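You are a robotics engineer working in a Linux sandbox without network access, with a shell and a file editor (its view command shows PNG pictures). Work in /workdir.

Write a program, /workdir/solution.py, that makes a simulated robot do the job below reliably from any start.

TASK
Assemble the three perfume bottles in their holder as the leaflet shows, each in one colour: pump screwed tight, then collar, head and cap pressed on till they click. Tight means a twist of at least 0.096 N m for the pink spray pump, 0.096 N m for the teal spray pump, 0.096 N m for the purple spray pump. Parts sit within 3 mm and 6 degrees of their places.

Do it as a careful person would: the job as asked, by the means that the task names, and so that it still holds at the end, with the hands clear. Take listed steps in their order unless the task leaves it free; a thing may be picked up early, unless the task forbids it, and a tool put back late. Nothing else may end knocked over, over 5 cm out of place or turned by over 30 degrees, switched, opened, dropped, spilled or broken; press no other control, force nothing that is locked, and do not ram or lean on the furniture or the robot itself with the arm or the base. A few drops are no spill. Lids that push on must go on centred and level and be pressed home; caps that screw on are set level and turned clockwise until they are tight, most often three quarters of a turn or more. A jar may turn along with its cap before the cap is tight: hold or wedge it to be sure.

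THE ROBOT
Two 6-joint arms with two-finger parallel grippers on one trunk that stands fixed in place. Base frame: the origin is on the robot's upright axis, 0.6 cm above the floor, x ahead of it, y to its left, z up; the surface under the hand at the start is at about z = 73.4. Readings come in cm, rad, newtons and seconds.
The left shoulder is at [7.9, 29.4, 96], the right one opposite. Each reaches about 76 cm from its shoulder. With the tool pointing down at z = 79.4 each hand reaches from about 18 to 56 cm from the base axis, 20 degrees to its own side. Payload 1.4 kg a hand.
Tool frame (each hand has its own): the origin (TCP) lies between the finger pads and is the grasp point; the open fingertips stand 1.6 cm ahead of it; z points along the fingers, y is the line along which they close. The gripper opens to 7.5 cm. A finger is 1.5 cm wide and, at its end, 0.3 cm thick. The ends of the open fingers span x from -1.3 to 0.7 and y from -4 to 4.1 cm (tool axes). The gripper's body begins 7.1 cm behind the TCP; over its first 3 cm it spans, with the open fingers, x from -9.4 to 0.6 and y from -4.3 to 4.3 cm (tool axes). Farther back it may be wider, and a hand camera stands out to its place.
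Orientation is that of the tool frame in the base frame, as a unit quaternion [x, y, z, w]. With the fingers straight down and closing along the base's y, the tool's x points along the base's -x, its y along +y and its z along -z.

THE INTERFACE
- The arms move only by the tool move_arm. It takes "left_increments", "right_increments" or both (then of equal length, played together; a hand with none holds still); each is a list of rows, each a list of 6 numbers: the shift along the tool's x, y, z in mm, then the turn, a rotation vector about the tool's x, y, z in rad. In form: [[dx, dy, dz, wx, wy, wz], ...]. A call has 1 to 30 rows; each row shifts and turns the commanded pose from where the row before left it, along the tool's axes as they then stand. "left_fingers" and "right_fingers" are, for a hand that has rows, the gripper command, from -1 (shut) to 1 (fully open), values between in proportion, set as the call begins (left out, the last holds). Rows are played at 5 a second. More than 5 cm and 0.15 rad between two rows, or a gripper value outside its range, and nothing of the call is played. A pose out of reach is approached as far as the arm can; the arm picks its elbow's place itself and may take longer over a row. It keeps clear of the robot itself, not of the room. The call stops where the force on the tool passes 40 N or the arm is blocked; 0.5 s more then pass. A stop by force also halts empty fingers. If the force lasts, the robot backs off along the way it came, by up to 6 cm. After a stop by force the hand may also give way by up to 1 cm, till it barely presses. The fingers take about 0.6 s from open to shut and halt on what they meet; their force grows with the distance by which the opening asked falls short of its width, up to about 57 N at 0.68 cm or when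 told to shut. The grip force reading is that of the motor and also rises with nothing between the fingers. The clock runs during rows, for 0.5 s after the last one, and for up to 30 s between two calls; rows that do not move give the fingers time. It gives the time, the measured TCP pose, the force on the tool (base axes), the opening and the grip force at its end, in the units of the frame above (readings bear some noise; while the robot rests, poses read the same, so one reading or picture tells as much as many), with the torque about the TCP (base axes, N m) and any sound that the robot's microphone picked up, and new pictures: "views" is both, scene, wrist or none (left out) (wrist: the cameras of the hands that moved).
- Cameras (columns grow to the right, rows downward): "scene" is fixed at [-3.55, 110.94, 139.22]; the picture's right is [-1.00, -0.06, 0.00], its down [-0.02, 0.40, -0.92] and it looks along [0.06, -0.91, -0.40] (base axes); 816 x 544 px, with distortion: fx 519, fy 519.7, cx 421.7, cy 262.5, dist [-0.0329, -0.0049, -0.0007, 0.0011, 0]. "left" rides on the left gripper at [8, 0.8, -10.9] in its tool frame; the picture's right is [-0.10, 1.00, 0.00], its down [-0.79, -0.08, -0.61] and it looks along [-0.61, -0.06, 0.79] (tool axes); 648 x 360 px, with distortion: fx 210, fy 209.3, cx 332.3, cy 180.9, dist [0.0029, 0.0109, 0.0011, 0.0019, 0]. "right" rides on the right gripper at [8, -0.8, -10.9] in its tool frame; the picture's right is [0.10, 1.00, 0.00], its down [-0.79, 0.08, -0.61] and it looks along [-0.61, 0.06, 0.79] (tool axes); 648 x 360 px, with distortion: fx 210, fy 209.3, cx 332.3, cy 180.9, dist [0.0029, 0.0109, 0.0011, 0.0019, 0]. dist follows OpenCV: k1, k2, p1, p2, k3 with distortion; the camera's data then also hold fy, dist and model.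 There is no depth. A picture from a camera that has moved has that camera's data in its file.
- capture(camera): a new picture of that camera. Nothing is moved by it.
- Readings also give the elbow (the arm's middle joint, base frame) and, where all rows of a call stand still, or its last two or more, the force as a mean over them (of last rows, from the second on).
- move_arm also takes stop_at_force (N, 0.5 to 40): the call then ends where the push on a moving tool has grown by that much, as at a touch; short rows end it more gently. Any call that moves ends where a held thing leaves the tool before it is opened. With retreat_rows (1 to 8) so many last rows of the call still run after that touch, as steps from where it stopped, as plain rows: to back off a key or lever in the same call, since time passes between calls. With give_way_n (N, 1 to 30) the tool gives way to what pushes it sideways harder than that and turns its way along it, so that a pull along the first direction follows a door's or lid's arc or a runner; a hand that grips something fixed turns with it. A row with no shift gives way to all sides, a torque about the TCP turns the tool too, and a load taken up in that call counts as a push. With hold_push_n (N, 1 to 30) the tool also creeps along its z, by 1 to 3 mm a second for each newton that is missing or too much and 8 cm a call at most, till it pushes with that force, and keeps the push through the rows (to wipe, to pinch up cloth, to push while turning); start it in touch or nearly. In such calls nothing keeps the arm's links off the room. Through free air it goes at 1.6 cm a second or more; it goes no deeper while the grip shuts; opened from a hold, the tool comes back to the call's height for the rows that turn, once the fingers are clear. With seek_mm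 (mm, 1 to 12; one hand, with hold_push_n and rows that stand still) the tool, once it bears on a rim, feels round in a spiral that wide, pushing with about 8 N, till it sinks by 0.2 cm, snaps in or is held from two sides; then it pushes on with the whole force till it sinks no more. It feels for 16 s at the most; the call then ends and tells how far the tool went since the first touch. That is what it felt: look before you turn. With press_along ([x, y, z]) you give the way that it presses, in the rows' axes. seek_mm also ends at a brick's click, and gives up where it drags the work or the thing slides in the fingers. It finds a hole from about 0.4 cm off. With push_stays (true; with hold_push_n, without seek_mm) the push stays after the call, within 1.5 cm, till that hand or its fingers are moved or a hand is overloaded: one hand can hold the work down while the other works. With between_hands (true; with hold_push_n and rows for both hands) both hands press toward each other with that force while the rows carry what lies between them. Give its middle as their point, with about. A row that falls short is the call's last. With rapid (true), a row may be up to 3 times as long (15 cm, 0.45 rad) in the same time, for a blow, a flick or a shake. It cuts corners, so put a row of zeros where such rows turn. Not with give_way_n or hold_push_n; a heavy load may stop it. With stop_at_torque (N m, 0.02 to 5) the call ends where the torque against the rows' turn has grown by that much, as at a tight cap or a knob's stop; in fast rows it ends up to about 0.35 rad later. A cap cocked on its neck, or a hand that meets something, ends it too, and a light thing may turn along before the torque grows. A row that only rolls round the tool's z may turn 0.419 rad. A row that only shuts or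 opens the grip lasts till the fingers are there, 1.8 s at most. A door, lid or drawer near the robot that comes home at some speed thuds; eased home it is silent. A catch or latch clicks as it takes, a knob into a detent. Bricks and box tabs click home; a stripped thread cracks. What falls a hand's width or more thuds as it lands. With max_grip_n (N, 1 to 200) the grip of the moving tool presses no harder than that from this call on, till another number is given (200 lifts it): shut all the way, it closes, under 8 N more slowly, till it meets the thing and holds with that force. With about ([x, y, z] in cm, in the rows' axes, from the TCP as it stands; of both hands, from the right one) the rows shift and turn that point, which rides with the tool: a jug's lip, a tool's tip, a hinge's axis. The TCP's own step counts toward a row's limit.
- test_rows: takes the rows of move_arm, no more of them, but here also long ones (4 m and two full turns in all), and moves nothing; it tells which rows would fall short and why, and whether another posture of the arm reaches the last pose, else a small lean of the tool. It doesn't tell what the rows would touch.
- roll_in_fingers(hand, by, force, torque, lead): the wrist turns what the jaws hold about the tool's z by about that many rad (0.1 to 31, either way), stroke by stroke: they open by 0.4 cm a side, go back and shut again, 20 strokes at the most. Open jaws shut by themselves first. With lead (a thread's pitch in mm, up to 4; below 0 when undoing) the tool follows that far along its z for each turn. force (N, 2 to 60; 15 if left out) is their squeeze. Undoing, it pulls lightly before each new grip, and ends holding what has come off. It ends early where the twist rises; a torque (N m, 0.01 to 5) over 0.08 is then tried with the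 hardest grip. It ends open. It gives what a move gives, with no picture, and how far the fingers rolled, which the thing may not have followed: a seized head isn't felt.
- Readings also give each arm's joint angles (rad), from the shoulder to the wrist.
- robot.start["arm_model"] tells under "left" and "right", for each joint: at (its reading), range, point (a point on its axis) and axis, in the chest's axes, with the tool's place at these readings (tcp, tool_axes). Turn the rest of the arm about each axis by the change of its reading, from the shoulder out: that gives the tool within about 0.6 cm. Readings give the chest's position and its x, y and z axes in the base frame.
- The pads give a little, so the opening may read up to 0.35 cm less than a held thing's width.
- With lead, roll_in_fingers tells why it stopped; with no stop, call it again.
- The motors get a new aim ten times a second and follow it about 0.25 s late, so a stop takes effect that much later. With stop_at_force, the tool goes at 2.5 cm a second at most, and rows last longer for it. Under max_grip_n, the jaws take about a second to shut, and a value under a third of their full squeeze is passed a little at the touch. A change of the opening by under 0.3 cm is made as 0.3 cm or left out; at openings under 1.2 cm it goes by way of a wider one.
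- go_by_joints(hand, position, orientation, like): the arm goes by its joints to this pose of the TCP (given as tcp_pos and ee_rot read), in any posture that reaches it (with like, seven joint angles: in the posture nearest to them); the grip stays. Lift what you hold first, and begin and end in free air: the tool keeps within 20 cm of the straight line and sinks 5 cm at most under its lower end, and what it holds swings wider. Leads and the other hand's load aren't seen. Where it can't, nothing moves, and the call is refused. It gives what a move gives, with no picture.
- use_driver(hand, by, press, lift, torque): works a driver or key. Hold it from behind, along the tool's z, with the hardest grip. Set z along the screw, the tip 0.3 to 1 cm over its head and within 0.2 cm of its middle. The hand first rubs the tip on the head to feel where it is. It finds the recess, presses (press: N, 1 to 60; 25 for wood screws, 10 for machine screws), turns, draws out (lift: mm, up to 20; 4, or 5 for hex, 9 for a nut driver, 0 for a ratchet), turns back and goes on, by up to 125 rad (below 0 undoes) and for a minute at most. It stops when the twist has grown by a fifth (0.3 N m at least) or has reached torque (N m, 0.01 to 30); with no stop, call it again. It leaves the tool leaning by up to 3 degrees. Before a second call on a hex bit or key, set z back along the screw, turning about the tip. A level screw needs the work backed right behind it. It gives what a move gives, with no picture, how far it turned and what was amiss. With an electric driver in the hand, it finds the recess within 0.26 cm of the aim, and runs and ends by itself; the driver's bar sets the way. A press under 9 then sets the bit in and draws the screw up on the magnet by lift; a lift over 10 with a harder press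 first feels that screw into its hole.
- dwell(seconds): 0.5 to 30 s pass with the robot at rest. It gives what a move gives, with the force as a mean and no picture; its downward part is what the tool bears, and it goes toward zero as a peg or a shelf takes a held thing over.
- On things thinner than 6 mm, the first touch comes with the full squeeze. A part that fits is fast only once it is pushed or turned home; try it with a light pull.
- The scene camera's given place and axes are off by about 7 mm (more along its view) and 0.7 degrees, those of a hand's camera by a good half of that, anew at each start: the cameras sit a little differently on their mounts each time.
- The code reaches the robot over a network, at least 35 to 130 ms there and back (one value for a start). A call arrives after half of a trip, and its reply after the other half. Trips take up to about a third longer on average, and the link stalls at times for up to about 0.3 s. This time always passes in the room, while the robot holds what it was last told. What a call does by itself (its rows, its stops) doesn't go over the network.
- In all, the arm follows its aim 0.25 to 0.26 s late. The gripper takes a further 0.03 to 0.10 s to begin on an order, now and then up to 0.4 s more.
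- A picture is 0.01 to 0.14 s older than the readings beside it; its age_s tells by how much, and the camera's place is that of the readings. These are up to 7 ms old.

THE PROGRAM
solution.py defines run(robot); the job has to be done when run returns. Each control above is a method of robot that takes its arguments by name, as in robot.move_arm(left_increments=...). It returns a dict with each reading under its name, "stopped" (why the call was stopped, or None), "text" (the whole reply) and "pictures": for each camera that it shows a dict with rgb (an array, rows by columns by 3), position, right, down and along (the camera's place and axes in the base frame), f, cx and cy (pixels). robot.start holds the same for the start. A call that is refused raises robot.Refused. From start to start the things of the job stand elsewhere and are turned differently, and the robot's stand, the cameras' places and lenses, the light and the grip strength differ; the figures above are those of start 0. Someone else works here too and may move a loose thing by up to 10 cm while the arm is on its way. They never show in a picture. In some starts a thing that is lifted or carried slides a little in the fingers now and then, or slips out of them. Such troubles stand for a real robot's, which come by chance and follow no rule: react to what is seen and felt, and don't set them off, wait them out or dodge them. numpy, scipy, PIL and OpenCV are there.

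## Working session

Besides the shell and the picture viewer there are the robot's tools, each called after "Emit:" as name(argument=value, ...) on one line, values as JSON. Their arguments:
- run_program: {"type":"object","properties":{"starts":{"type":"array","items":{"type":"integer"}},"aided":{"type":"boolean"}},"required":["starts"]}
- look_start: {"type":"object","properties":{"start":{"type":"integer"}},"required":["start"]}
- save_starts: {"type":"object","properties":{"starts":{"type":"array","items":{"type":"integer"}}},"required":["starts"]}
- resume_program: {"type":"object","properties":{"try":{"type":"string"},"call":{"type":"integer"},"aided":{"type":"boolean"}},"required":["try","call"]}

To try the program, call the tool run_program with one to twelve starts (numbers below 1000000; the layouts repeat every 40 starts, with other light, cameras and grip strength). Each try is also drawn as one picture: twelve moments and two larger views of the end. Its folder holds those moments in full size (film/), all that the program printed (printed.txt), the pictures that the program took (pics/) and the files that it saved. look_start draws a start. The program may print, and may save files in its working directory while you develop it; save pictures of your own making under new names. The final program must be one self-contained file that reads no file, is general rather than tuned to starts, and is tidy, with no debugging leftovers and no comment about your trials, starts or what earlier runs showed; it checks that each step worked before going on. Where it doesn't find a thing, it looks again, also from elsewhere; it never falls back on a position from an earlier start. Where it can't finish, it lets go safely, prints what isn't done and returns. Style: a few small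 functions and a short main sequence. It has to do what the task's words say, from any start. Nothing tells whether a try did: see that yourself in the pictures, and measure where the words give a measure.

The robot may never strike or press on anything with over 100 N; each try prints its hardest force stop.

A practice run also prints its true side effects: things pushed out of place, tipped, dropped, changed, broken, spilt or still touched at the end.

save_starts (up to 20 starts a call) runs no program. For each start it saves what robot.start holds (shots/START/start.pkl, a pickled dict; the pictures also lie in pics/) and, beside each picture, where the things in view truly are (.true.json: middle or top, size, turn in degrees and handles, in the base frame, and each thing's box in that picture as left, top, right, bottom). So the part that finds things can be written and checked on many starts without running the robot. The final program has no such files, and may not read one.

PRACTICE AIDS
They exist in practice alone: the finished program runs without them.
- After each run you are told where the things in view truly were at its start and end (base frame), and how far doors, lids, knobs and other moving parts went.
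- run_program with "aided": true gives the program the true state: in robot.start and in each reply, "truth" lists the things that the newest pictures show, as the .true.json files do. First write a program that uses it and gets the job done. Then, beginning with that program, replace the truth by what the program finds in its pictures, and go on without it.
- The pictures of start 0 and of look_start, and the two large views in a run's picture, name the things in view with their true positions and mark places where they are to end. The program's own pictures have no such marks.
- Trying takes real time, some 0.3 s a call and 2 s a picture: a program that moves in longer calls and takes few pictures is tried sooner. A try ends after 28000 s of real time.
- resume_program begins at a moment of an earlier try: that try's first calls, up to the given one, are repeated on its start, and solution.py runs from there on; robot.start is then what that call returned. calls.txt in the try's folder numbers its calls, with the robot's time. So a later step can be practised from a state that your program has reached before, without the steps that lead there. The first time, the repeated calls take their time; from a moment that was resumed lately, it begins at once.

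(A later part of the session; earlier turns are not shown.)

```bash
cd /workdir; cat src/f_*.py src/g_*.py
```

```text
# ---------------------------------------------------------------- finding things

AREAS = {"bottle": 26, "pump": 3.8, "collar": 7.5, "head": 2.0, "cap": 13}  # of their outlines, roughly


def votes(pictures, points, colour):
    """The share of the pictures in which each point has the colour."""
    total = count = 0
    for picture in pictures:
        seen = local(picture.camera, points)
        pixels = picture.project(seen)
        free = sample(picture.free, pixels) * (seen[..., 2] > 1)
        total, count = total + free * sample(picture.masks[colour], pixels), count + free
    return total / (count + 0.5)


def find_slab(pictures, kind, colour, around, reach, yaws):
    """The place where the top of a box shows in its colour, with other colours all round it."""
    prism, cell = SHAPES[kind][0], 0.4
    steps = cell * np.arange(-int(reach / cell) - 38, int(reach / cell) + 39)
    points = np.stack(np.meshgrid(steps + around[0], steps + around[1], prism.top, indexing="ij"), -1)[:, :, 0]
    shares = votes(pictures, points, colour).astype(np.float32)
    window = points[:77, :77] - points[38, 38]
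    results = []
    for yaw in yaws:
        distance = box_distance((window @ rot(yaw * Z))[..., :2], prism.half)
        inside, rim = distance < 0, (distance > 0) & (distance < 2)
        scores = cv2.matchTemplate(shares, (inside / inside.sum() - rim / rim.sum()).astype(np.float32), cv2.TM_CCORR)
        row, column = np.unravel_index(scores.argmax(), scores.shape)
        results.append((scores.max(), pose(points[row + 38, column + 38] * [1, 1, 0], rot(yaw * Z))))
    score, place = max(results, key=lambda result: result[0])
    return score, Thing(kind, colour, place)


def find_leaflet(pictures, holder):
    """The leaning leaflet behind the holder, by its white lower edge and corners against the table."""
    lean = rot(0.47 * Y)
    along, corners = np.outer(np.linspace(-20, 20, 14), Y), np.array([[0, y, z] for y in (-1, 1) for z in (1, 2, 3)])
    inside = np.vstack([along + 0.6 * Z, corners * [1, 20.3, 1]]) @ lean.T
    outside = np.vstack([along - 0.6 * Z, corners * [1, 21.7, 1]]) @ lean.T
    trials = np.array(list(itertools.product(np.arange(11, 21, 0.5), np.arange(-13, 8), np.arange(-0.2, 0.21, 0.025))))
    feet = holder.frame @ pose(trials * [1, 1, 0], rot(trials * Z))
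    scores = votes(pictures, apply(feet, inside), "white") * votes(pictures, apply(feet, outside), "wooden")
    return feet[scores.mean(1).argmax()] @ pose(axes=lean) @ pose(SHAPES["leaflet"][0].half[0] * X)


def replay(world, pictures):
    """Correct the model by pictures that were taken in earlier postures."""
    postures = [arm.posture for arm in world.arms]
    for picture in pictures:
        picture.arm.take(picture.posture)
        world.observe(picture)
    for arm, posture in zip(world.arms, postures):
        arm.take(posture)


def review(world, pictures):
    """Fit the model anew to the pictures, the best views of the holder first."""
    holder = world.things["pale", "holder"]

    def worth(picture):
        outline = Outline(holder, picture, picture.camera)
        return outline.in_sight(outline.points, []).sum() / outline.whole - outline.range / 200

    for arm in world.arms:
        world.doubt(arm, ERROR_DOUBTS.ravel(), anew=True)
    for thing in world.things.values():
        world.add(thing, loose(thing))
    replay(world, sorted(pictures, key=worth, reverse=True))


def loose(thing):
    """The doubt about a thing that has only been seen roughly."""
    return LYING if thing.kind == "pump" else STANDING


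def find_fixtures(world, pictures):
    """Find the holder, the white block and the leaflet, and the cameras' errors with them."""
    score, holder = find_slab(pictures, "holder", "pale", (45, 5), 30, np.arange(-1.2, 1.21, 0.05))
    if score < 0.08:
        return False
    world.things.clear()
    world.add(holder, STANDING)
    review(world, pictures)
    beside = apply(holder.frame, -4 * X - 19 * Y)  # the block stands square to the holder, past its right end
    world.add(find_slab(pictures, "block", "white", beside, 1.5, [heading(holder.frame[:, 0])])[1], STANDING)
    leaflet = find_leaflet(pictures, holder)
    for name, offset in (("middle", 0), ("left", 63), ("right", -63)):  # the neighbours' leaflets stand in its row
        world.add(Thing("leaflet", name, shifted(leaflet, offset * holder.frame[:3, 1])), STANDING)
    return True


def blobs(picture, colour):
    """The middle of each patch of a colour, and its area as seen from 1 cm."""
    contours = cv2.findContours(picture.masks[colour] & picture.free, cv2.RETR_EXTERNAL, cv2.CHAIN_APPROX_SIMPLE)[0]
    for hull in map(cv2.convexHull, contours):
        moments = cv2.moments(hull)
        if moments["m00"] > 8:
            middle = np.array([moments["m10"], moments["m01"]]) / moments["m00"]
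            area = moments["m00"] + cv2.arcLength(hull, True) / 2
            yield middle, area / picture.focal.prod() / norm(picture.ray(middle)) ** 3


def spots(world, pictures, thing, height):
    """Where patches of the right colour and size put a part's middle, if that is at the given height."""
    points, holder = [], world.things["pale", "holder"].frame
    for picture in pictures:
        eye = picture.camera[:3, 3]
        for middle, area in blobs(picture, thing.colour):
            point = picture.point_at(middle, height)
            on_bench = box_distance(local(holder, point)[:2] - [0, 5], [36, 52]) < 0
            if on_bench and 0.3 < area * norm(point - eye) ** 2 / AREAS[thing.kind] < 1.9:
                points.append(point)
    points = np.reshape(points, (-1, 3))
    for other in world.things.values():
        points = points[other.distance(points) > {"leaflet": -1, "holder": -1}.get(other.kind, 0.4)]
    if len(points):
        ring = SHAPES["cap"][0].corners[:32:2] * 2.5
        points = points[votes(pictures, points[:, None] * [1, 1, 0] + ring, "wooden").mean(1) > 0.15]
    for _ in range(6):
        if not len(points):
            break
        near = norm(points[:, None] - points, axis=-1) < 0.6
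        crowd = near[near.sum(1).argmax()]
        yield points[crowd].mean(0)
        points = points[~crowd]


def likeness(thing, views, reach):
    """How well a thing's outline shows in the pictures, each given with the known things' outlines."""
    total, count = 0, 0.5
    for picture, camera, others in views:
        outline = Outline(thing, picture, camera)
        outline.keep(outline.in_sight(outline.points, others))
        if len(outline.points) >= 6:
            weight = len(outline.points) / outline.whole * min(30 / outline.range, 2)
            total, count = total + weight * outline.contrast(reach)[0], count + weight
    return total / count


def streaks(pictures, lines):
    """How plainly the pictures show a white streak along each row of points."""
    total = 0
    for picture in pictures:
        seen = local(picture.camera, lines)
        pixels, scale = picture.project(seen), picture.focal[0] / np.maximum(seen[..., 2:], 5)
        across = unit((pixels[:, :1] - pixels[:, -1:])[..., ::-1] * [1, -1])
        offsets = np.array([-0.15 * scale, 0 * scale, 0.15 * scale, -0.35 * scale - 1.5, 0.35 * scale + 1.5])
        shades = np.log([sample(picture.rgb, places).min(-1) + 0.03 for places in pixels + offsets * across])
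        ridge = np.clip(2 * (shades[:3].max(0) - shades[3:].max(0)), -0.3, 1)
        total = total + ridge * sample(picture.free, pixels) * (seen[..., 2] > 5) / norm(seen, axis=-1)
    return total.sum(1)


def pump_axes(world, pictures, middle):
    """How a pump lies, by the direction in which its white tube leaves the ferrule."""
    may_lean = world.clearance(as_balls(middle[None]), table=False) < 5
    tilts = np.arange(-0.36, 0.9, 0.12) if may_lean else [0]
    yaws, tilts = (grid.ravel() for grid in np.meshgrid(np.arange(0, 6.28, 0.08), tilts))
    axes = rot(np.outer(yaws, Z)) @ rot(np.outer(tilts + np.pi / 2, Y))
    lines = middle + axes[:, None, :, 2] * np.array([1.3, -2, -2.6, -3.2, -3.8, -4.3, -4.8])[:, None]
    clear = world.clearance(as_balls(lines)) > -0.3
    return axes[np.argmax(streaks(pictures, lines) * (1 - 0.4 * np.abs(tilts)) * clear)]


def candidates(world, pictures, thing, rest):
    """Places that a part might have."""
    half = thing.prisms[0 if thing.kind == "bottle" else -1].top / 2
    if thing.kind == "pump":
        for height in (1.05, 1.8, 2.5, 3.15):
            for spot in spots(world, pictures, thing, height):
                yield pose(spot, pump_axes(world, pictures, spot)) @ pose(-half * Z)
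        return
    turns = spins(18) if abs(rest[2, 2]) < 0.9 else spins(24)[:12 if thing.kind == "bottle" else 1]
    for spot in spots(world, pictures, thing, apply(rest, half * Z)[2]):
        yield from pose(spot, (turns @ rest)[:, :3, :3]) @ pose(-half * Z)


def climb(thing, views):
    """Shift and turn a part on the table till it fits best. Gives its likeness and the part there."""
    best = likeness(thing, views, 2), thing
    for size in (0.5, 0.5, 0.25, 0.15):
        for twist in np.vstack([np.diag([size, size, 0, 0, 0, 0.3 * size])[[0, 1, 5]] * side for side in (1, -1)]):
            trial = thing.at(nudge(best[1].place, lever(best[1].place[:3, 3] - best[1].middle) @ twist))
            best = max(best, (likeness(trial, views, 2), trial), key=lambda pair: pair[0])
    return best


def end_for_end(thing):
    """The part turned over, so that its body fills the same room."""
    middle = pose(Z * thing.prisms[0].top / 2)
    return thing.at(thing.frame @ middle @ pose(axes=DOWN) @ inv(middle))


def is_reversed(world, picture, thing):
    """Whether the end of a part that faces the camera is plain where it should be hollow, or the other way round."""
    outlines = world.outlines(picture)
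    outline, body = Outline(thing, picture, picture.camera), thing.prisms[0]
    disc = np.vstack([SHAPES["cap"][0].corners[:32:2] * body.half.min() * size for size in (0.08, 0.2, 0.3, 0.42)])
    for height, side in ((0, -1), (body.top, 1)):
        points = apply(outline.view, disc + height * Z)
        if side * outline.view[:3, 2] @ unit(points[0]) < -0.35 and outline.in_sight(points, outlines).all():
            shades = sample(picture.rgb, picture.project(points)).max(1)
            hollow = 1 - np.percentile(shades, 8) / np.percentile(shades, 75)
            return hollow < 0.15 if (side > 0) == (thing.kind == "bottle") else hollow > 0.42
    return False


def find_part(world, pictures, thing):
    """The likeness of a part's best place in the pictures, and the part there."""
    def has_room(trial):
        return world.clearance(as_balls(apply(trial.frame, thing.skin)), table=False) > -0.6

    views = [(picture, picture.camera, world.outlines(picture)) for picture in pictures]
    best = 0, thing
    for rest in thing.rests()[:None if thing.handled else 1]:
        trials = list(filter(has_room, map(thing.at, candidates(world, pictures, thing, rest))))
        if trials:
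            found = climb(max(trials, key=lambda trial: likeness(trial, views, 4)), views)
            if abs(rest[2, 2]) < 0.1 and thing.kind != "pump":
                found = max(found, climb(end_for_end(found[1]), views), key=lambda pair: pair[0])
            best = found if found[0] > best[0] + 0.04 else best
    if thing.handled and (thing.kind == "bottle" or (thing.colour, "bottle") in world.things):
        seated = thing.at(seat(world, thing))
        best = max(best, (likeness(seated, views, 1) - 0.1, seated), key=lambda pair: pair[0])
    return best


def find_parts(world, pictures):
    """Look in the pictures for all parts whose place isn't known, the big ones first."""
    found = []
    for thing in sorted(world.lost.values(), key=lambda thing: -AREAS[thing.kind]):
        score, thing = find_part(world, pictures, thing)
        if score > 0.42:
            thing.tumbled = thing.handled and thing.kind in ("bottle", "head", "cap")
            world.add(thing, loose(thing))
            found.append(thing)
    return found


def let_rest(world, thing):
    """Where a part is seen close to a way of resting on the table, take it to rest just so."""
    alone = world.clearance(as_balls(apply(thing.frame, thing.skin)), [thing], table=False) > 0.8
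    for rest in thing.rests():
        up = thing.frame[:3, :3] @ rest[2, :3]
        if thing.kind == "bottle" and abs(rest[2, 2]) < 0.9:
            up *= np.sign(up[2])
        elif abs(rest[2, 2]) < 0.9:
            axis = thing.frame[:3, 2]
            up = rest[2, 2] * axis + norm(rest[2, :2]) * unit(Z - axis[2] * axis)
        if up[2] > (0.9 if alone else 0.975) and abs(thing.frame[2, 3] - rest[2, 3]) < (1 if alone else 0.35):
            frame = nudge(thing.frame, np.r_[0, 0, rest[2, 3] - thing.frame[2, 3], np.cross(up, Z)])
            world.constrain(thing, frame, [9, 9, 0.03, 0.003, 0.003, 9])


# ---------------------------------------------------------------- planning

TILTS = np.radians([*range(-132, 133, 6), 44, 46])  # finer where the hand reaches farthest
# Where a part may be gripped: the height of the pads on it, and the least height for the fingertips.
GRIP_HEIGHTS = {"bottle": (3.8, 2.5), "pump": (0.85, -0.1), "collar": (1.2, 0.6), "head": (0.9, 0.2), "cap": (2.2, 1.0)}
ROD_HEIGHTS = (-2.0, -3.5, 2.45)  # a pump may be shifted by its tube or stem, too
JAW_ROOM = 0.55  # between each open jaw and the part
HOVER = 9.0  # the hand comes down on its work from this far above


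def grips(thing):
    """Hand poses in a part's frame, by turn about the part and by the way it sits in the hand."""
    axes = tool_axes(0.0, TILTS)
    finger = np.vstack(np.linspace(finger_corners(0)[0, :3], finger_corners(0)[0, 1:4], 4)).reshape(-1, 3)
    height, least = GRIP_HEIGHTS[thing.kind]
    drop = ((finger - PAD) @ axes[:, 2].T).min(0)
    ways = pose(np.outer(np.maximum(height, least - np.maximum(drop, -1)), Z) - axes @ PAD, axes)
    ways = np.vstack([shifted(ways, offset * X) for offset in (0, 0.35, -0.35)])
    if thing.kind == "pump":
        more = np.vstack([pose(height * Z - axes @ (1.35 * PAD), axes) for height in ROD_HEIGHTS])
        ways = np.vstack([ways, more[thing.prisms[0].distance(apply(more, finger)).min(1) > 0.1]])
    if thing.kind == "bottle":
        ways = np.vstack(spins(4)[:2, None] @ ways)
    return symmetries(thing)[:, None] @ ways


def symmetries(thing):
    return spins(2 if thing.kind == "bottle" else 36)


def width(thing, grip):
    """A part's width between the jaws."""
    if thing.kind == "pump" and not -1 < apply(grip, PAD)[2] < 2:
        return 2 * thing.rods[0].radius
    return 2 * thing.prisms[0 if thing.kind == "bottle" else -1].half[int(abs(grip[1, 1]) > 0.7)]


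def awkwardness(thing, grip):
    """A grip that is off centre, or worse, on a pump's rod, is only good for shifting the part."""
    return 1.5 if width(thing, grip) < 1 else 0.7 if norm(apply(grip, PAD)[:2]) > 0.1 else 0


def opening_for(thing, grip):
    size = width(thing, grip)
    return size + (1.3 if size > 1 and awkwardness(thing, grip) else 2) * JAW_ROOM


def raised(hands, height):
    """Hand poses shifted upward in the plane between the jaws."""
    return shifted(hands, height * unit(Z - hands[..., 2, 1, None] * hands[..., :3, 1]))


def rate(world, arm, hands, opening, skip, rises=(0, 2, 5, HOVER)):
    """How well the arm can come down to each pose from above; minus infinity if it can't."""
    flat = hands.reshape(-1, 4, 4)
    scores = np.where((np.abs(flat[:, 2, 1]) < 0.55) & (flat[:, 2, 2] < -0.3), 1.0, -1.0)
    live = np.flatnonzero(scores > 0)
    for rise in rises if len(live) else ():
        scores[live] = np.minimum(scores[live], (arm.joints_for(raised(flat[live], rise))[1] - 0.06) / 0.3)
    for rise in rises:
        live = np.flatnonzero(scores > 0)
        if len(live):
            balls, room = arm.balls(raised(flat[live], rise), opening)
            is_tip = np.zeros(balls.shape[1], bool)
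            is_tip[:len(hand_balls(0))] = hand_balls(0)[:, 2] > -1
            room = np.min([room, world.clearance(balls[:, is_tip], skip, table=False) - 0.1,
                           world.clearance(balls[:, ~is_tip], skip) - 0.4], axis=0)
            scores[live] = np.minimum(scores[live], np.where(balls[:, is_tip, 2].min(1) > 0.03, room, -1))
    joints = np.abs(arm.joints_for(flat)[0])
    ease = 2 * np.sqrt(np.abs(scores)) - 1.5 * (flat[:, 2, 2] + np.abs(flat[:, 2, 1])) - joints[:, 4:] @ [0.3, 0.1]
    for tried in arm.tried:
        ease -= 1.5 * np.exp(-norm((flat - tried) * [1, 1, 1, 0.25], axis=(1, 2)))
    return np.where(scores > 0, ease, -np.inf).reshape(hands.shape[:-2])


def level(thing):
    """Spin a round part's frame so that level jaws can take it even where it lies on its side."""
    axis = thing.place[:3, 2]
    if thing.kind != "bottle" and abs(axis[2]) < 0.95:
        across = unit(np.cross(Z, axis))
        thing.place = pose(thing.place[:3, 3], np.c_[np.cross(across, axis), across, axis])


class Holds:
    """For a part at some place: the best grip and its score, by arm and by the way it sits in the hand."""

    def __init__(self, world, thing, frame, skip=(), only=None, awkward=True):
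        choices = grips(thing)
        styles = np.array([(opening_for(thing, grip), awkwardness(thing, grip)) for grip in choices[0]])
        scores = np.full((len(world.arms), *choices.shape[:2]), -np.inf)
        for (index, arm), (opening, penalty) in itertools.product(enumerate(world.arms), np.unique(styles, axis=0)):
            some = (styles == (opening, penalty)).all(1) & (only is None or np.isfinite(only.scores[index]))
            if some.any() and (awkward or not penalty):
                scores[index][:, some] = rate(world, arm, frame @ choices[:, some], opening, [thing, *skip]) - penalty
        self.frame, self.scores = frame, scores.max(1)
        self.grips = choices[scores.argmax(1), np.arange(len(styles))]


class Move:
    """The best way for one arm to take a part from one place to another."""

    def __init__(self, world, source, target):
        scores = source.scores + target.scores
        best = np.unravel_index(scores.argmax(), scores.shape)
        self.score, self.arm, self.grip, self.target = scores[best], world.arms[best[0]], source.grips[best], target.frame


def free_places(world, thing, rests):
    """Places on the bare table where a part could be put down, the roomiest first."""
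    holder = world.things["pale", "holder"].frame
    points = apply(holder, np.array(list(itertools.product(range(-20, 13, 2), range(-16, 30, 2), [0.0]))))
    room = world.clearance(as_balls(points + Z)[:, None], [thing], table=False)
    bare = votes(world.overview, points[:, None] + 2 * SHAPES["cap"][0].corners[:32:4], "wooden").mean(1) > 0.7
    worth = np.minimum(room, 8) - 0.15 * norm(points - [33, 0, 0], axis=1)
    usable = bare & (room > 3.5)
    points = points[usable][np.argsort(-worth[usable])]
    while len(points):
        for rest in rests:
            for turn in spins(8)[:8 if abs(rest[2, 2]) < 0.9 else 4 if thing.kind == "bottle" else 1]:
                place = pose(points[0]) @ turn @ rest
                if world.clearance(as_balls(apply(place, thing.skin)), [thing], table=False) > 1.5:
                    yield place
        points = points[norm(points - points[0], axis=1) > 5]


def plan_detour(world, thing, source, target):
    """The best move to a place on the table from which the part can go on to its target, and their score."""
    best, most = None, -np.inf
    for rests in (thing.rests()[:1], thing.rests()[1:]):
        for count, place in enumerate(free_places(world, thing, rests) if np.isfinite(source.scores.max()) else ()):
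            if count > 24 and most > 0:
                return best, most
            first = Move(world, source, Holds(world, thing, place, only=source))
            onward = Move(world, Holds(world, thing, place, only=target), target)
            score = first.score + max(onward.score, -10) - 7.5
            if score > most and norm(gap(thing.frame, place) * [1, 1, 1, 4, 4, 4]) > 4:
                best, most = first, score
    return best, most


def is_free(world, arm, waypoints, margin):
    hands = arm.hands_at(arm.joint_path(waypoints, 0.6))
    balls, room = arm.balls(hands, arm.opening)
    if arm.held:
        balls = np.hstack([balls, as_balls(apply(hands @ arm.held.place, arm.held.skin))])
    room = np.minimum(room + 1, world.clearance(balls))
    steps = 0.2 * np.arange(len(room))
    return (room > np.minimum(margin, np.minimum(room[0] + steps, room[-1] + steps[::-1]) - 0.3)).all()


def fly(world, arm, hand):
    """Take the hand to a pose through free air, by way of another posture if need be."""
    start, end = arm.posture.joints, arm.exact_joints(hand)
    ways = [[start, end]]
    for share in (0.1, 0.2, 0.35, 0.6, 1.0):
        high = [joints + share * (np.r_[joints[0], 0.1, -0.25, 1.3, 0, joints[5]] - joints) for joints in (start, end)]
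        ways += [[start, np.mean(high, axis=0), end], [start, *high, end]]
    for margin, way in itertools.product((2.5, 1.0), ways):
        if is_free(world, arm, way, margin):
            return arm.follow(way[1:])
    raise Trouble(f"the {arm.side} arm has no free way")


def park(world, arm):
    side = np.sign(arm.shoulder[1])
    hand = pose([27, side * 42, 23], tool_axes(side * 0.4, 0.1))
    if norm(gap(arm.hand, hand)) > 4:
        fly(world, arm, hand)


def travel(world, arm, hand):
    """Get the other arm out of the way and take this one to a pose."""
    for other in world.arms:
        if other is not arm:
            park(world, other)
    fly(world, arm, hand)


# ---------------------------------------------------------------- looking around

# Poses (x, y, z, yaw, tilt) from which the left hand sees its half of the table; the right one mirrors them.
VIEWS = [(25, 38, 19, 1.4, -0.1), (26, 24, 19, 1.5, 0), (28, 38, 20, 0, -0.2), (27, 22, 20, -0.3, -0.25),
         (26, 4, 18, -0.3, -0.15), (33, 6, 19, -1.2, 0), (38, 10, 18, 0, 0), (38, 20, 18, 0.8, 0),
         (40, 30, 18, -1.2, 0), (40, 32, 18, -0.2, 0)]


def survey(world):
    """Look over the table with both hands, and find the fixtures and the parts."""
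    for rise, turn in ((0, 0), (2, 0.25)):
        for arm in world.arms:
            side = np.sign(arm.shoulder[1])
            for x, y, z, yaw, tilt in VIEWS:
                travel(world, arm, pose([x, side * y, z + rise], tool_axes(side * (yaw - turn), tilt)))
                world.overview.append(arm.snap())
            arm.calibrate_mount([picture for picture in world.overview if picture.arm is arm])
        if find_fixtures(world, world.overview):
            find_parts(world, world.overview)
            for _ in range(2):
                review(world, world.overview)
            return
    raise Trouble("the holder is nowhere to be seen")


def look_over(world, point, turn):
    """Take a picture of a point of the table from as near as an arm gets, if one does."""
    yaws, tilts, backs = (grid.ravel() for grid in np.meshgrid(np.arange(-1.8, 1.9, 0.3), [-0.2, 0, 0.3, 0.6], [0, 6, 12]))
    hands = pose(point + 13 * Z - rot(np.outer(yaws, Z))[:, :, 0] * backs[:, None], tool_axes(yaws, tilts))
    scores = np.array([rate(world, arm, hands, arm.opening, (), (-2, 0)) for arm in world.arms])
    scores += 0.5 * np.cos(yaws - turn) - 0.03 * backs
    index, best = np.unravel_index(scores.argmax(), scores.shape)
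    if not np.isfinite(scores.max()):
        return []
    travel(world, world.arms[index], hands[best])
    world.arms[index].look()
    return [world.arms[index].picture]


def search(world, colour, kind):
    """Look for a part all over the bench, first where it was last, or else far from the hands."""
    holder, last = world.things["pale", "holder"].frame, world.lost[colour, kind].place[:3, 3] * [1, 1, 0]
    points = apply(holder, np.array(list(itertools.product((-17, 0, 15), (-30, -12, 6, 24, 40), [0]))))
    points = [last, *points[np.argsort(norm(points - last, axis=1))]] if last.any() else points[np.argsort(-points[:, 0])]
    pictures = []
    for point in points:
        pictures = pictures[-4:] + look_over(world, point, -0.9) + look_over(world, point, 0.9)
        if pictures and find_parts(world, pictures):
            replay(world, pictures[::-1])
        if (colour, kind) in world.things:
            return
    raise Trouble(f"the {colour} {kind} is nowhere to be seen")
```

```bash
cd /workdir; cat src/h_*.py src/i_*.py
```

```text
# ---------------------------------------------------------------- handling

GRIP_FORCE, SCREW_GRIP, PRESS_GRIP, USUAL_PUSH, MOST_PUSH = 25, 30, 40, 21, 29  # N
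TIGHT = 0.096 + 0.05  # N m: the twist that is asked for, and what the wrist's friction adds to its reading
STROKE_STEP = np.pi / 18
THREAD = 6 * np.pi  # rad from where a pump rests loosely to where it is tight
NUDGED = np.array([0.15, 0.15, 0.02, 0.005, 0.005, 0.04])  # doubt about a part that the jaws have just met or left
CARRIED = np.array([0.015, 0.003, 0.015, 0.001, 0.004, 0.001])  # the same, in the hand's axes, for one in the jaws
SLID = np.array([0.2, 0.01, 0.2, 0.005, 0.005, 0.005])  # and for one that has slid in them
# Heights above its seat at which a part can catch on a rim, and the steps in which to feel for the opening.
RIMS = {"bottle": [(1.55, 0.13)], "pump": [(4.7, 0.3), (1.45, 0.12)], "collar": [(1.45, 0.08)],
        "head": [(0.2, 0.12)], "cap": [(1.25, 0.1)]}
FEELERS = np.array([[0, 0], [-1, 0], [1, 0], [0, 0.6], [0, -0.6], [-2, 0], [2, 0], [0, 0], [1, 0.8], [-1, -0.8],
                    [1, -0.8], [-1, 0.8], [3, 0], [-3, 0]])  # along and across the camera's view


def pocket(world, colour):
    offset = [0, POCKET_STEP * (1 - COLOURS.index(colour)), POCKET_FLOOR]
    return world.things["pale", "holder"].frame @ pose(offset, rot(Z * np.pi / 2))


def seat(world, thing):
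    """The place where a part comes to rest before it is screwed or pressed home."""
    if thing.kind == "bottle":
        return pocket(world, thing.colour)
    return pose(apply(world.things[thing.colour, "bottle"].frame, SEATS[thing.kind][0] * Z))


def is_seated(world, thing):
    off, margin = inv(seat(world, thing)) @ thing.frame, 1.0 if thing.kind == "pump" else 0.4
    return norm(off[:2, 3]) < margin and -1.2 < off[2, 3] < margin and off[2, 2] > 0.99


def track(world, arm, thing, deviations):
    """Look at a part and, if it fits badly, try whether it has moved farther. Tells whether it is there."""
    world.doubt(str(thing), deviations)
    shares = arm.look()
    for factor in (1, 2.5) if thing in shares else ():
        shares = world.refit(arm.picture, shares, [thing], str(thing), factor * (SLID if thing.arm else 0.4 * LYING))
    return shares.get(thing, 1) > 0.25


def reach(world, arm, thing, grip):
    """Bring the open jaws down round a part."""
    def above(height):
        return raised(thing.frame @ grip, height)

    def check(doubt, ends_in_view=True):
        if not track(world, arm, thing, doubt * STANDING):
            world.lose(thing)
            raise Trouble(f"the {thing} isn't where it was")
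        if ends_in_view and thing.tumbled and is_reversed(world, arm.picture, thing):
            world.add(end_for_end(thing), 0.2 * STANDING)
            raise Trouble(f"the {thing} lies the other way round")
        let_rest(world, thing)

    arm.tried.append(above(0))
    travel(world, arm, above(HOVER))
    check(0.1)
    if not np.isfinite(rate(world, arm, above(0), width(thing, grip) + 0.2, own_parts(world, thing), [0.2])):
        raise Trouble(f"there is less room round the {thing} than it seemed")
    arm.slide(above(4.5), 2, opening=opening_for(thing, grip))
    check(0.03)
    arm.settle(above(3.5), 0.15)
    arm.slide(above(0.7))
    check(0.01, ends_in_view=False)
    arm.settle(above(0), 0.1)
    if norm(gap(arm.hand, above(0))[:3]) > 0.7:
        raise Trouble(f"the {arm.side} hand doesn't get to the {thing}")
    arm.look()


def own_parts(world, thing):
    """The things that the hand may come close to when it has this part."""
    return [thing, world.things.get((thing.colour, "bottle"))] if thing.arm or thing.frame[2, 3] > 5 else [thing]


def shut(arm, size, force):
    arm.play([arm.command] * 7, opening=0, max_grip_n=force)
    if not max(size - 0.55, 0.04) < arm.opening < size + 0.18:
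        raise Trouble(f"the {arm.side} jaws shut to {arm.opening} cm on something {size:.1f} cm wide")


def centre(world, thing):
    """The jaws hold a part in their middle and square to them."""
    axes = thing.place[:3, :3]
    across = axes @ axes[1].round() if thing.kind == "bottle" else unit(Y - axes[1, 2] * axes[:, 2])
    thing.place = pose(axes=rot(np.cross(across, Y))) @ thing.place
    thing.place[1, 3] = 0
    world.fade(world.slots[str(thing)][1::2], 0)
    world.doubt(str(thing), [0, 0.03, 0, 0.01, 0, 0.01])


def grasp(world, arm, thing, grip):
    reach(world, arm, thing, grip)
    thing.handled, thing.turned = True, 0
    shut(arm, width(thing, grip), GRIP_FORCE)
    world.doubt(str(thing), NUDGED)
    arm.look()
    world.hand_over(thing, arm)
    centre(world, thing)
    arm.least_opening, arm.clicks = max(arm.opening - 0.6, arm.opening / 2), 0


def check_hold(world, arm):
    return track(world, arm, arm.held, CARRIED)


def pick(world, arm, thing, grip):
    grasp(world, arm, thing, grip)
    arm.slide(raised(arm.hand, HOVER), 2)
    check_hold(world, arm)


def rate_places(world, arm, place):
    """The scores of the hand poses that bring the held part to a place, and these poses."""
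    thing = arm.held
    hands = place @ symmetries(thing) @ inv(thing.place)
    return rate(world, arm, hands, arm.opening + JAW_ROOM, own_parts(world, thing), (0.4, 2, 5, HOVER - 1)), hands


def carry(world, arm, place):
    """Take the held part to above a place. Gives the turn about its own axis that suits the arm."""
    thing, (scores, hands) = arm.held, rate_places(world, arm, place)
    if not np.isfinite(scores.max()):
        raise Trouble(f"the {thing} can't be set down as it is held")
    arm.tried.append(hands[scores.argmax()])
    travel(world, arm, shifted(arm.tried[-1], HOVER * Z))
    check_hold(world, arm)
    return symmetries(thing)[scores.argmax()]


def lower(arm, goal, rim, depth):
    """Creep down toward a pose, keeping to its line till the rim is passed, until the part rests or is deep enough."""
    def lag():
        return arm.reading[2, 3] - arm.command[2, 3]

    first_lag = free_lag = lag()
    arm.slack, most_force = arm.aim() - arm.posture.joints, max(arm.force[2], 0) + 5
    for _ in range(80):
        off = gap(arm.hand, goal)
        over = -off[2] - rim
        if over > 0.15:
            free_lag = min(lag(), first_lag + 0.9)
        if -off[2] < depth or lag() - free_lag > (0.6 if over > -0.45 else 1.0) or arm.force[2] > most_force:
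            break
        astray = norm(off[:2]) > 0.05 and -0.2 < over < 0.3 and lag() - free_lag < 0.3
        twist = off * np.r_[[0.6 * (over > -0.45)] * 2, 0, [0.3] * 3] - np.r_[(0.03 if astray else 0.15) * Z, 0, 0, 0]
        arm.drive([arm.aim() + arm.change_to(nudge(arm.hand, twist))])
    return arm.hand[2, 3] - goal[2, 3]


def wiggle(arm):
    """Twist the held part to and fro, so that it slips off an edge that it rests on."""
    axis, turns = pose(arm.held.middle), pose(axes=rot(np.outer(0.11 * np.sin(np.arange(1, 9) * np.pi / 4), Z)))
    arm.drive([arm.aim() + arm.change_to(hand) for hand in axis @ turns @ inv(axis) @ arm.hand])


def press(arm, force):
    """Push the held part down, harder and harder. Tells whether it has clicked."""
    goal = arm.hand
    arm.play([arm.command] * 2, opening=0, max_grip_n=PRESS_GRIP)
    for _ in range(force // 2):
        off = gap(arm.hand, goal)
        if arm.clicks or arm.force[2] > force or off[2] > 2.2:
            break
        straighten = arm.change_to(nudge(arm.hand, off * [0.5, 0.5, 0, 0.5, 0.5, 0.5]))
        arm.drive([arm.aim() + straighten + arm.strain(3)] * 2)
    arm.relax()
    return arm.clicks > 0


def sticks(world, arm):
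    """Lift the held part a little, and tell whether its bottle comes along."""
    bottle, low = world.things[arm.held.colour, "bottle"], arm.hand
    foot = bottle.frame[2, 3]
    arm.settle(shifted(low, 0.8 * Z), 0.15)
    track(world, arm, bottle, [0.1, 0.1, 0.5, 0.02, 0.02, 0.02])
    lifted = bottle.frame[2, 3] > foot + 0.3
    if lifted:
        lower(arm, low, 0, -1)
        track(world, arm, bottle, [0.1, 0.1, 0.5, 0.02, 0.02, 0.02])
    return lifted


def press_home(world, arm):
    """Press the held part on. Where it sticks half way, let it right itself, grip it anew and press harder."""
    thing = arm.held
    thing.presses += 1
    force = USUAL_PUSH if thing.presses % 4 else MOST_PUSH
    if not press(arm, force) and sticks(world, arm):
        for _ in range(3):
            arm.play([arm.command] * 3, opening=arm.opening + JAW_ROOM)
            shut(arm, arm.opening - JAW_ROOM, GRIP_FORCE)
            if press(arm, MOST_PUSH):
                return True
        world.hand_over(thing, None)
        raise Trouble(f"the {thing} sticks but doesn't click")
    if force == MOST_PUSH and not arm.clicks:
        raise Trouble(f"the {thing} doesn't go on as it is held")
    return arm.clicks > 0


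def insert(world, arm, spin):
    """Lower the held part onto its seat, feeling for the opening where it catches; press it home if it clicks."""
    thing = arm.held

    def goal(height, aside=(0, 0)):
        across = arm.hand[:3, 1]
        shift = height * Z + aside[0] * np.cross(across, Z) + aside[1] * across
        return shifted(seat(world, thing) @ spin @ inv(thing.place), shift)

    def enter(rim, aside):
        arm.settle(goal(rim + 0.7, aside), 0.1)
        check_hold(world, arm)
        arm.settle(goal(rim + 0.45, aside), 0.08)
        passed = rim - (1.3 if rim > 2 else 0.7)
        height = lower(arm, goal(0, aside), rim, passed if rim > 2 else -1)
        if thing.kind in KINDS[2:] and height < 0.9:
            if height > 0.3:
                wiggle(arm)
            return press_home(world, arm)
        if height > passed or rim < 2:
            arm.relax()
        if thing.kind == "bottle" and 0.42 < height < passed:
            raise Trouble(f"the {thing} hangs askew")
        return height < passed

    arm.slide(goal(5.8 if thing.kind == "pump" else 3.8), 2)
    if not check_hold(world, arm) and thing.kind != "head":  # the fingers hide most of a head
        raise Trouble(f"the {thing} has shifted in the jaws")
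    for rim, step in RIMS[thing.kind]:
        arm.slide(goal(rim + 0.9), 0.5)
        if not any(enter(rim, step * feeler) for feeler in FEELERS):
            raise Trouble(f"the {thing} doesn't go home")


def withdraw(world, arm, thing):
    """Open the jaws and rise."""
    arm.play([arm.command] * 3, opening=arm.opening + 2 * JAW_ROOM)
    track(world, arm, thing, NUDGED + [0, 0, 0.1, 0, 0, 0])
    arm.slide(shifted(arm.hand, 4 * Z), 1.5)
    track(world, arm, thing, 0.3 * NUDGED)
    arm.slide(shifted(arm.hand, (HOVER - 4) * Z), 2.5)
    if not track(world, arm, thing, 0.3 * NUDGED):
        world.lose(thing)


def put_down(world, arm, place):
    thing = arm.held
    goal = place @ carry(world, arm, place) @ inv(thing.place)
    arm.slide(shifted(goal, 1.2 * Z), 2)
    arm.look()
    height = lower(arm, goal, 0, -1)
    arm.relax()
    if height > 1.5:
        raise Trouble(f"the {thing} doesn't get down to the table")
    world.hand_over(thing, None)
    world.doubt(str(thing), 0.3 * LYING * [0, 0, 1, 1, 1, 0])
    let_rest(world, thing)
    withdraw(world, arm, thing)


def plan_strokes(world, pump):
    """The arm and the grips along the longest clockwise stroke that it can give a pump."""
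    choices = shifted(grips(pump)[::-1, :len(TILTS)][:, np.abs(TILTS) < 1], 0.3 * Z)
    best, most = None, 0
    for arm in world.arms:
        scores = rate(world, arm, seat(world, pump) @ choices, 3.2, own_parts(world, pump), (-0.6, 2, 5, HOVER))
        for way, start in zip(*np.nonzero(np.isfinite(scores.T))):
            order = (start + np.arange(16)) % len(choices)
            worst = np.minimum.accumulate(scores[order, way])
            worth = (worst + 3 * (-choices[0, way, 2, 2] - 1)) * np.sqrt(np.arange(16) + 1e-9)
            if worth.max() > most and worth.argmax() > 2:
                best, most = (arm, choices[order[:worth.argmax() + 1], way]), worth.max()
    if not best:
        raise Trouble(f"no arm can turn the {pump}")
    return best


def stroke(arm, pump, path):
    """Grip the pump, turn it, let go and turn back. Tells whether the twist showed it to be tight."""
    hands = pose(pump.frame[:3, 3]) @ path
    arm.settle(hands[0], 0.1)
    slack = arm.aim() - arm.exact_joints(arm.hand)
    joints = np.array([arm.exact_joints(hand) + slack for hand in hands])
    shut(arm, width(pump, path[0]), SCREW_GRIP)
    done, hard = 1, []
    while done < len(joints) and sum(hard[-4:]) < 3:
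        steps = joints[done:done + (1 if any(hard[-2:]) else 4)]
        arm.drive(steps + arm.strain(2))
        hard.append(arm.moment[2] > TIGHT)
        done += len(steps)
        pump.turned += len(steps) * STROKE_STEP
    arm.play([arm.command] * 3, opening=arm.opening + 2 * JAW_ROOM)
    arm.drive(joints[:done][::-1])
    return sum(hard[-4:]) >= 3


def screw(world, pump):
    """Turn a pump down its thread, stroke by stroke, till it is tight."""
    bottle = world.things[pump.colour, "bottle"]
    arm, path = plan_strokes(world, pump)
    pump.place = pose(pump.place[:3, 3])
    reach(world, arm, pump, path[0])
    while pump.turned < 2 * THREAD:
        tight = stroke(arm, pump, path)
        world.doubt(str(bottle), 0.3 * NUDGED * [1, 1, 0, 0, 0, 1])
        world.doubt(str(pump), [0.05, 0.05, 0.08, 0, 0, 0])
        world.constrain(pump, seat(world, pump), [0.02, 0.02, 9, 0.01, 0.01, 9], bottle)
        arm.look()
        if tight and (pump.turned > 0.9 * THREAD or local(bottle.frame, pump.frame[:3, 3])[2] < np.mean(SEATS["pump"])):
            world.fasten(pump)
            return withdraw(world, arm, bottle)
    raise Trouble(f"the {pump} doesn't get tight")


# ---------------------------------------------------------------- the job

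def with_bottles(world):
    """The room with stand-ins for the finished bottles in the holder."""
    later = copy.copy(world)
    later.things = dict(world.things)
    for colour in COLOURS:
        later.things[colour, "finished"] = Thing("bottle", colour, pocket(world, colour))
        later.things[colour, "finished"].join(Thing("cap", colour))
    return later


def loose_parts(world):
    return [thing for thing in world.things.values()
            if thing.kind in KINDS and not (thing.kind == "bottle" and is_seated(world, thing))]


def will_be_shut_in(world, thing):
    level(thing)
    return Holds(with_bottles(world), thing, thing.frame, loose_parts(world)).scores.max() < 2


def plan_move(world, thing, aside=False):
    """A part's next move, and whether that goes to its seat rather than to a better place on the table."""
    let_rest(world, thing)
    level(thing)
    frame = shifted(pocket(world, thing.colour), SEATS.get(thing.kind, [0])[0] * Z)
    source = Holds(world, thing, thing.frame, own_parts(world, thing))
    target = Holds(world, thing, frame, [world.things.get((thing.colour, "bottle"))], awkward=False)
    move = Move(world, source, target)
    if aside or move.score < 4:
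        detour, score = plan_detour(with_bottles(world) if aside else world, thing, source, target)
        if aside or score > move.score:
            return detour, False
    return move if np.isfinite(move.score) else None, True


def parts_near(world, thing, balls):
    """The other loose parts that come close to these balls, the nearest first."""
    gaps = {other: (other.distance(balls[..., :3]) - balls[..., 3]).min() for other in loose_parts(world)}
    return sorted((other for other in gaps if gaps[other] < 0.8 and other is not thing), key=gaps.get)


def blockers(world, thing, frame):
    """The loose parts that are where the hand would best hold a part at this place."""
    holds = Holds(world, thing, frame, loose_parts(world) + own_parts(world, thing.at(frame)))
    best = Move(world, holds, holds)
    hands = np.array([raised(frame @ best.grip, rise) for rise in (0, 2, 5)])
    return parts_near(world, thing, best.arm.balls(hands, opening_for(thing, best.grip))[0]) if best.score > -np.inf else []


def set_aside(world, things):
    """Take the first of these parts that can be gripped to a free place, or else one that is in their way."""
    for thing in things:
        move = plan_move(world, thing, aside=True)[0]
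        if move:
            pick(world, move.arm, thing, move.grip)
            return put_down(world, move.arm, move.target)
        things += [other for other in blockers(world, thing, thing.frame) if other not in things]
    raise Trouble("there is no room for the jaws")


def advance(world, thing):
    """Do the next thing that brings a part nearer to being home."""
    place = seat(world, thing)
    if thing.kind == "pump" and is_seated(world, thing) and thing.turned < 2 * THREAD:
        return screw(world, thing)
    if in_the_way := parts_near(world, thing, as_balls(apply(place, thing.skin) + np.arange(3)[:, None, None] * Z)):
        return set_aside(world, in_the_way)
    move, to_seat = plan_move(world, thing)
    if not move:
        return set_aside(world, blockers(world, thing, thing.frame) + blockers(world, thing, place))
    pick(world, move.arm, thing, move.grip)
    if not to_seat:
        return put_down(world, move.arm, move.target)
    insert(world, move.arm, carry(world, move.arm, seat(world, thing)))
    world.hand_over(thing, None)
    if thing.kind in KINDS[2:]:
        world.fasten(thing)
        thing = world.things[thing.colour, "bottle"]
    else:
        world.doubt(str(thing), [0, 0, 0.1, 0.03, 0.03, 0])
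        world.constrain(thing, upright(thing.frame, seat(world, thing)[2, 3]), [9, 9, 0.02, 0.002, 0.002, 9])
    withdraw(world, move.arm, thing)


def upright(frame, height):
    return nudge(frame, np.r_[0, 0, height - frame[2, 3], np.cross(frame[:3, 2], Z)])


def steps_left(world):
    """The parts that are not home, in the leaflet's order."""
    return [(colour, kind) for kind in KINDS for colour in COLOURS if (colour, kind) in world.lost
            or (colour, kind) in world.things and not (kind == "bottle" and is_seated(world, world.things[colour, kind]))]


def free_hand(world, arm):
    """After a trouble: put down what the hand still holds, or let go of what it touches, and rise."""
    thing = arm.held
    if thing and thing.kind in KINDS[2:] and arm.clicks:
        world.fasten(thing)
    elif thing and arm.opening < arm.least_opening:
        world.lose(thing)
    if not arm.held:
        arm.play([arm.command] * 3, opening=max(arm.opening + 2 * JAW_ROOM * (arm.squeeze > 3), 2))
    if arm.hand[2, 3] < 15:
        arm.slide(shifted(arm.hand, min(HOVER, 16 - arm.hand[2, 3]) * Z), 1.5)
    if arm.held:
        track(world, arm, thing, 4 * CARRIED)
        put_down(world, arm, safe_place(world, arm, thing))


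def safe_place(world, arm, thing):
    """A place on the table for the held part: at rest if may be, or else just as it hangs."""
    axes = thing.frame[:3, :3]
    for rests, least in itertools.product((thing.rests(), [pose(-(thing.skin @ axes[2]).min() * Z, axes)]), (2, -np.inf)):
        for place in free_places(world, thing, rests):
            if rate_places(world, arm, place)[0].max() > least:
                return place
    raise Trouble(f"there is no place for the {thing}")


def attempt(world, step, work):
    """Clear up after earlier troubles; then look for the part or, if its place is known, work on it."""
    try:
        for arm in world.arms:
            if arm.held or arm.hand[2, 3] < HOVER or arm.squeeze > 3:
                free_hand(world, arm)
        for thing in [thing for thing in world.things.values() if thing.kind in KINDS and thing.misses > 3]:
            world.lose(thing)
        for needed in (step, (step[0], "bottle")):
            if needed in world.lost:
                return search(world, *needed)
        if step in world.things:
            work(world, world.things[step])
        for arm in world.arms:
            arm.tried.clear()
    except Trouble as trouble:
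        print(f"Trying again, since {trouble}.")


def fetch_early(world):
    """Find the parts that haven't shown yet, and bring out those that the bottles would shut in."""
    for kind, colour in itertools.product(KINDS, COLOURS):
        for _ in range(4):
            thing = world.things.get((colour, kind))
            if thing and (kind == "bottle" or not will_be_shut_in(world, thing)):
                break
            attempt(world, (colour, kind), lambda world, thing: set_aside(world, [thing]))


def assemble(world):
    """Work through the steps. Of the parts of one kind, the one that has had the fewest tries comes next."""
    tries = collections.Counter()
    while steps := [step for step in steps_left(world) if all(tries[step[0], kind] < 12 for kind in KINDS)]:
        step = min((step for step in steps if step[1] == steps[0][1]), key=lambda step: tries[step] // 3)
        if world.lost and step not in world.lost and not tries[step]:
            attempt(world, next(iter(world.lost)), None)
        else:
            attempt(world, step, advance)
        tries[step] += 1


def withdraw_hands(world):
    """End with empty hands, away from the work."""
    for arm in 2 * world.arms:
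        try:
            free_hand(world, arm)
            park(world, arm)
        except Trouble as trouble:
            print(f"A hand isn't clear yet, since {trouble}.")


def run(robot):
    world = World(robot)
    try:
        survey(world)
        fetch_early(world)
        assemble(world)
    except Trouble as trouble:
        print(f"Stopping, since {trouble}.")
    withdraw_hands(world)
    missing = [f"{colour} {kind}" for colour, kind in steps_left(world)]
    print("Not done: " + ", ".join(missing) if missing else "All three bottles are assembled.")
```

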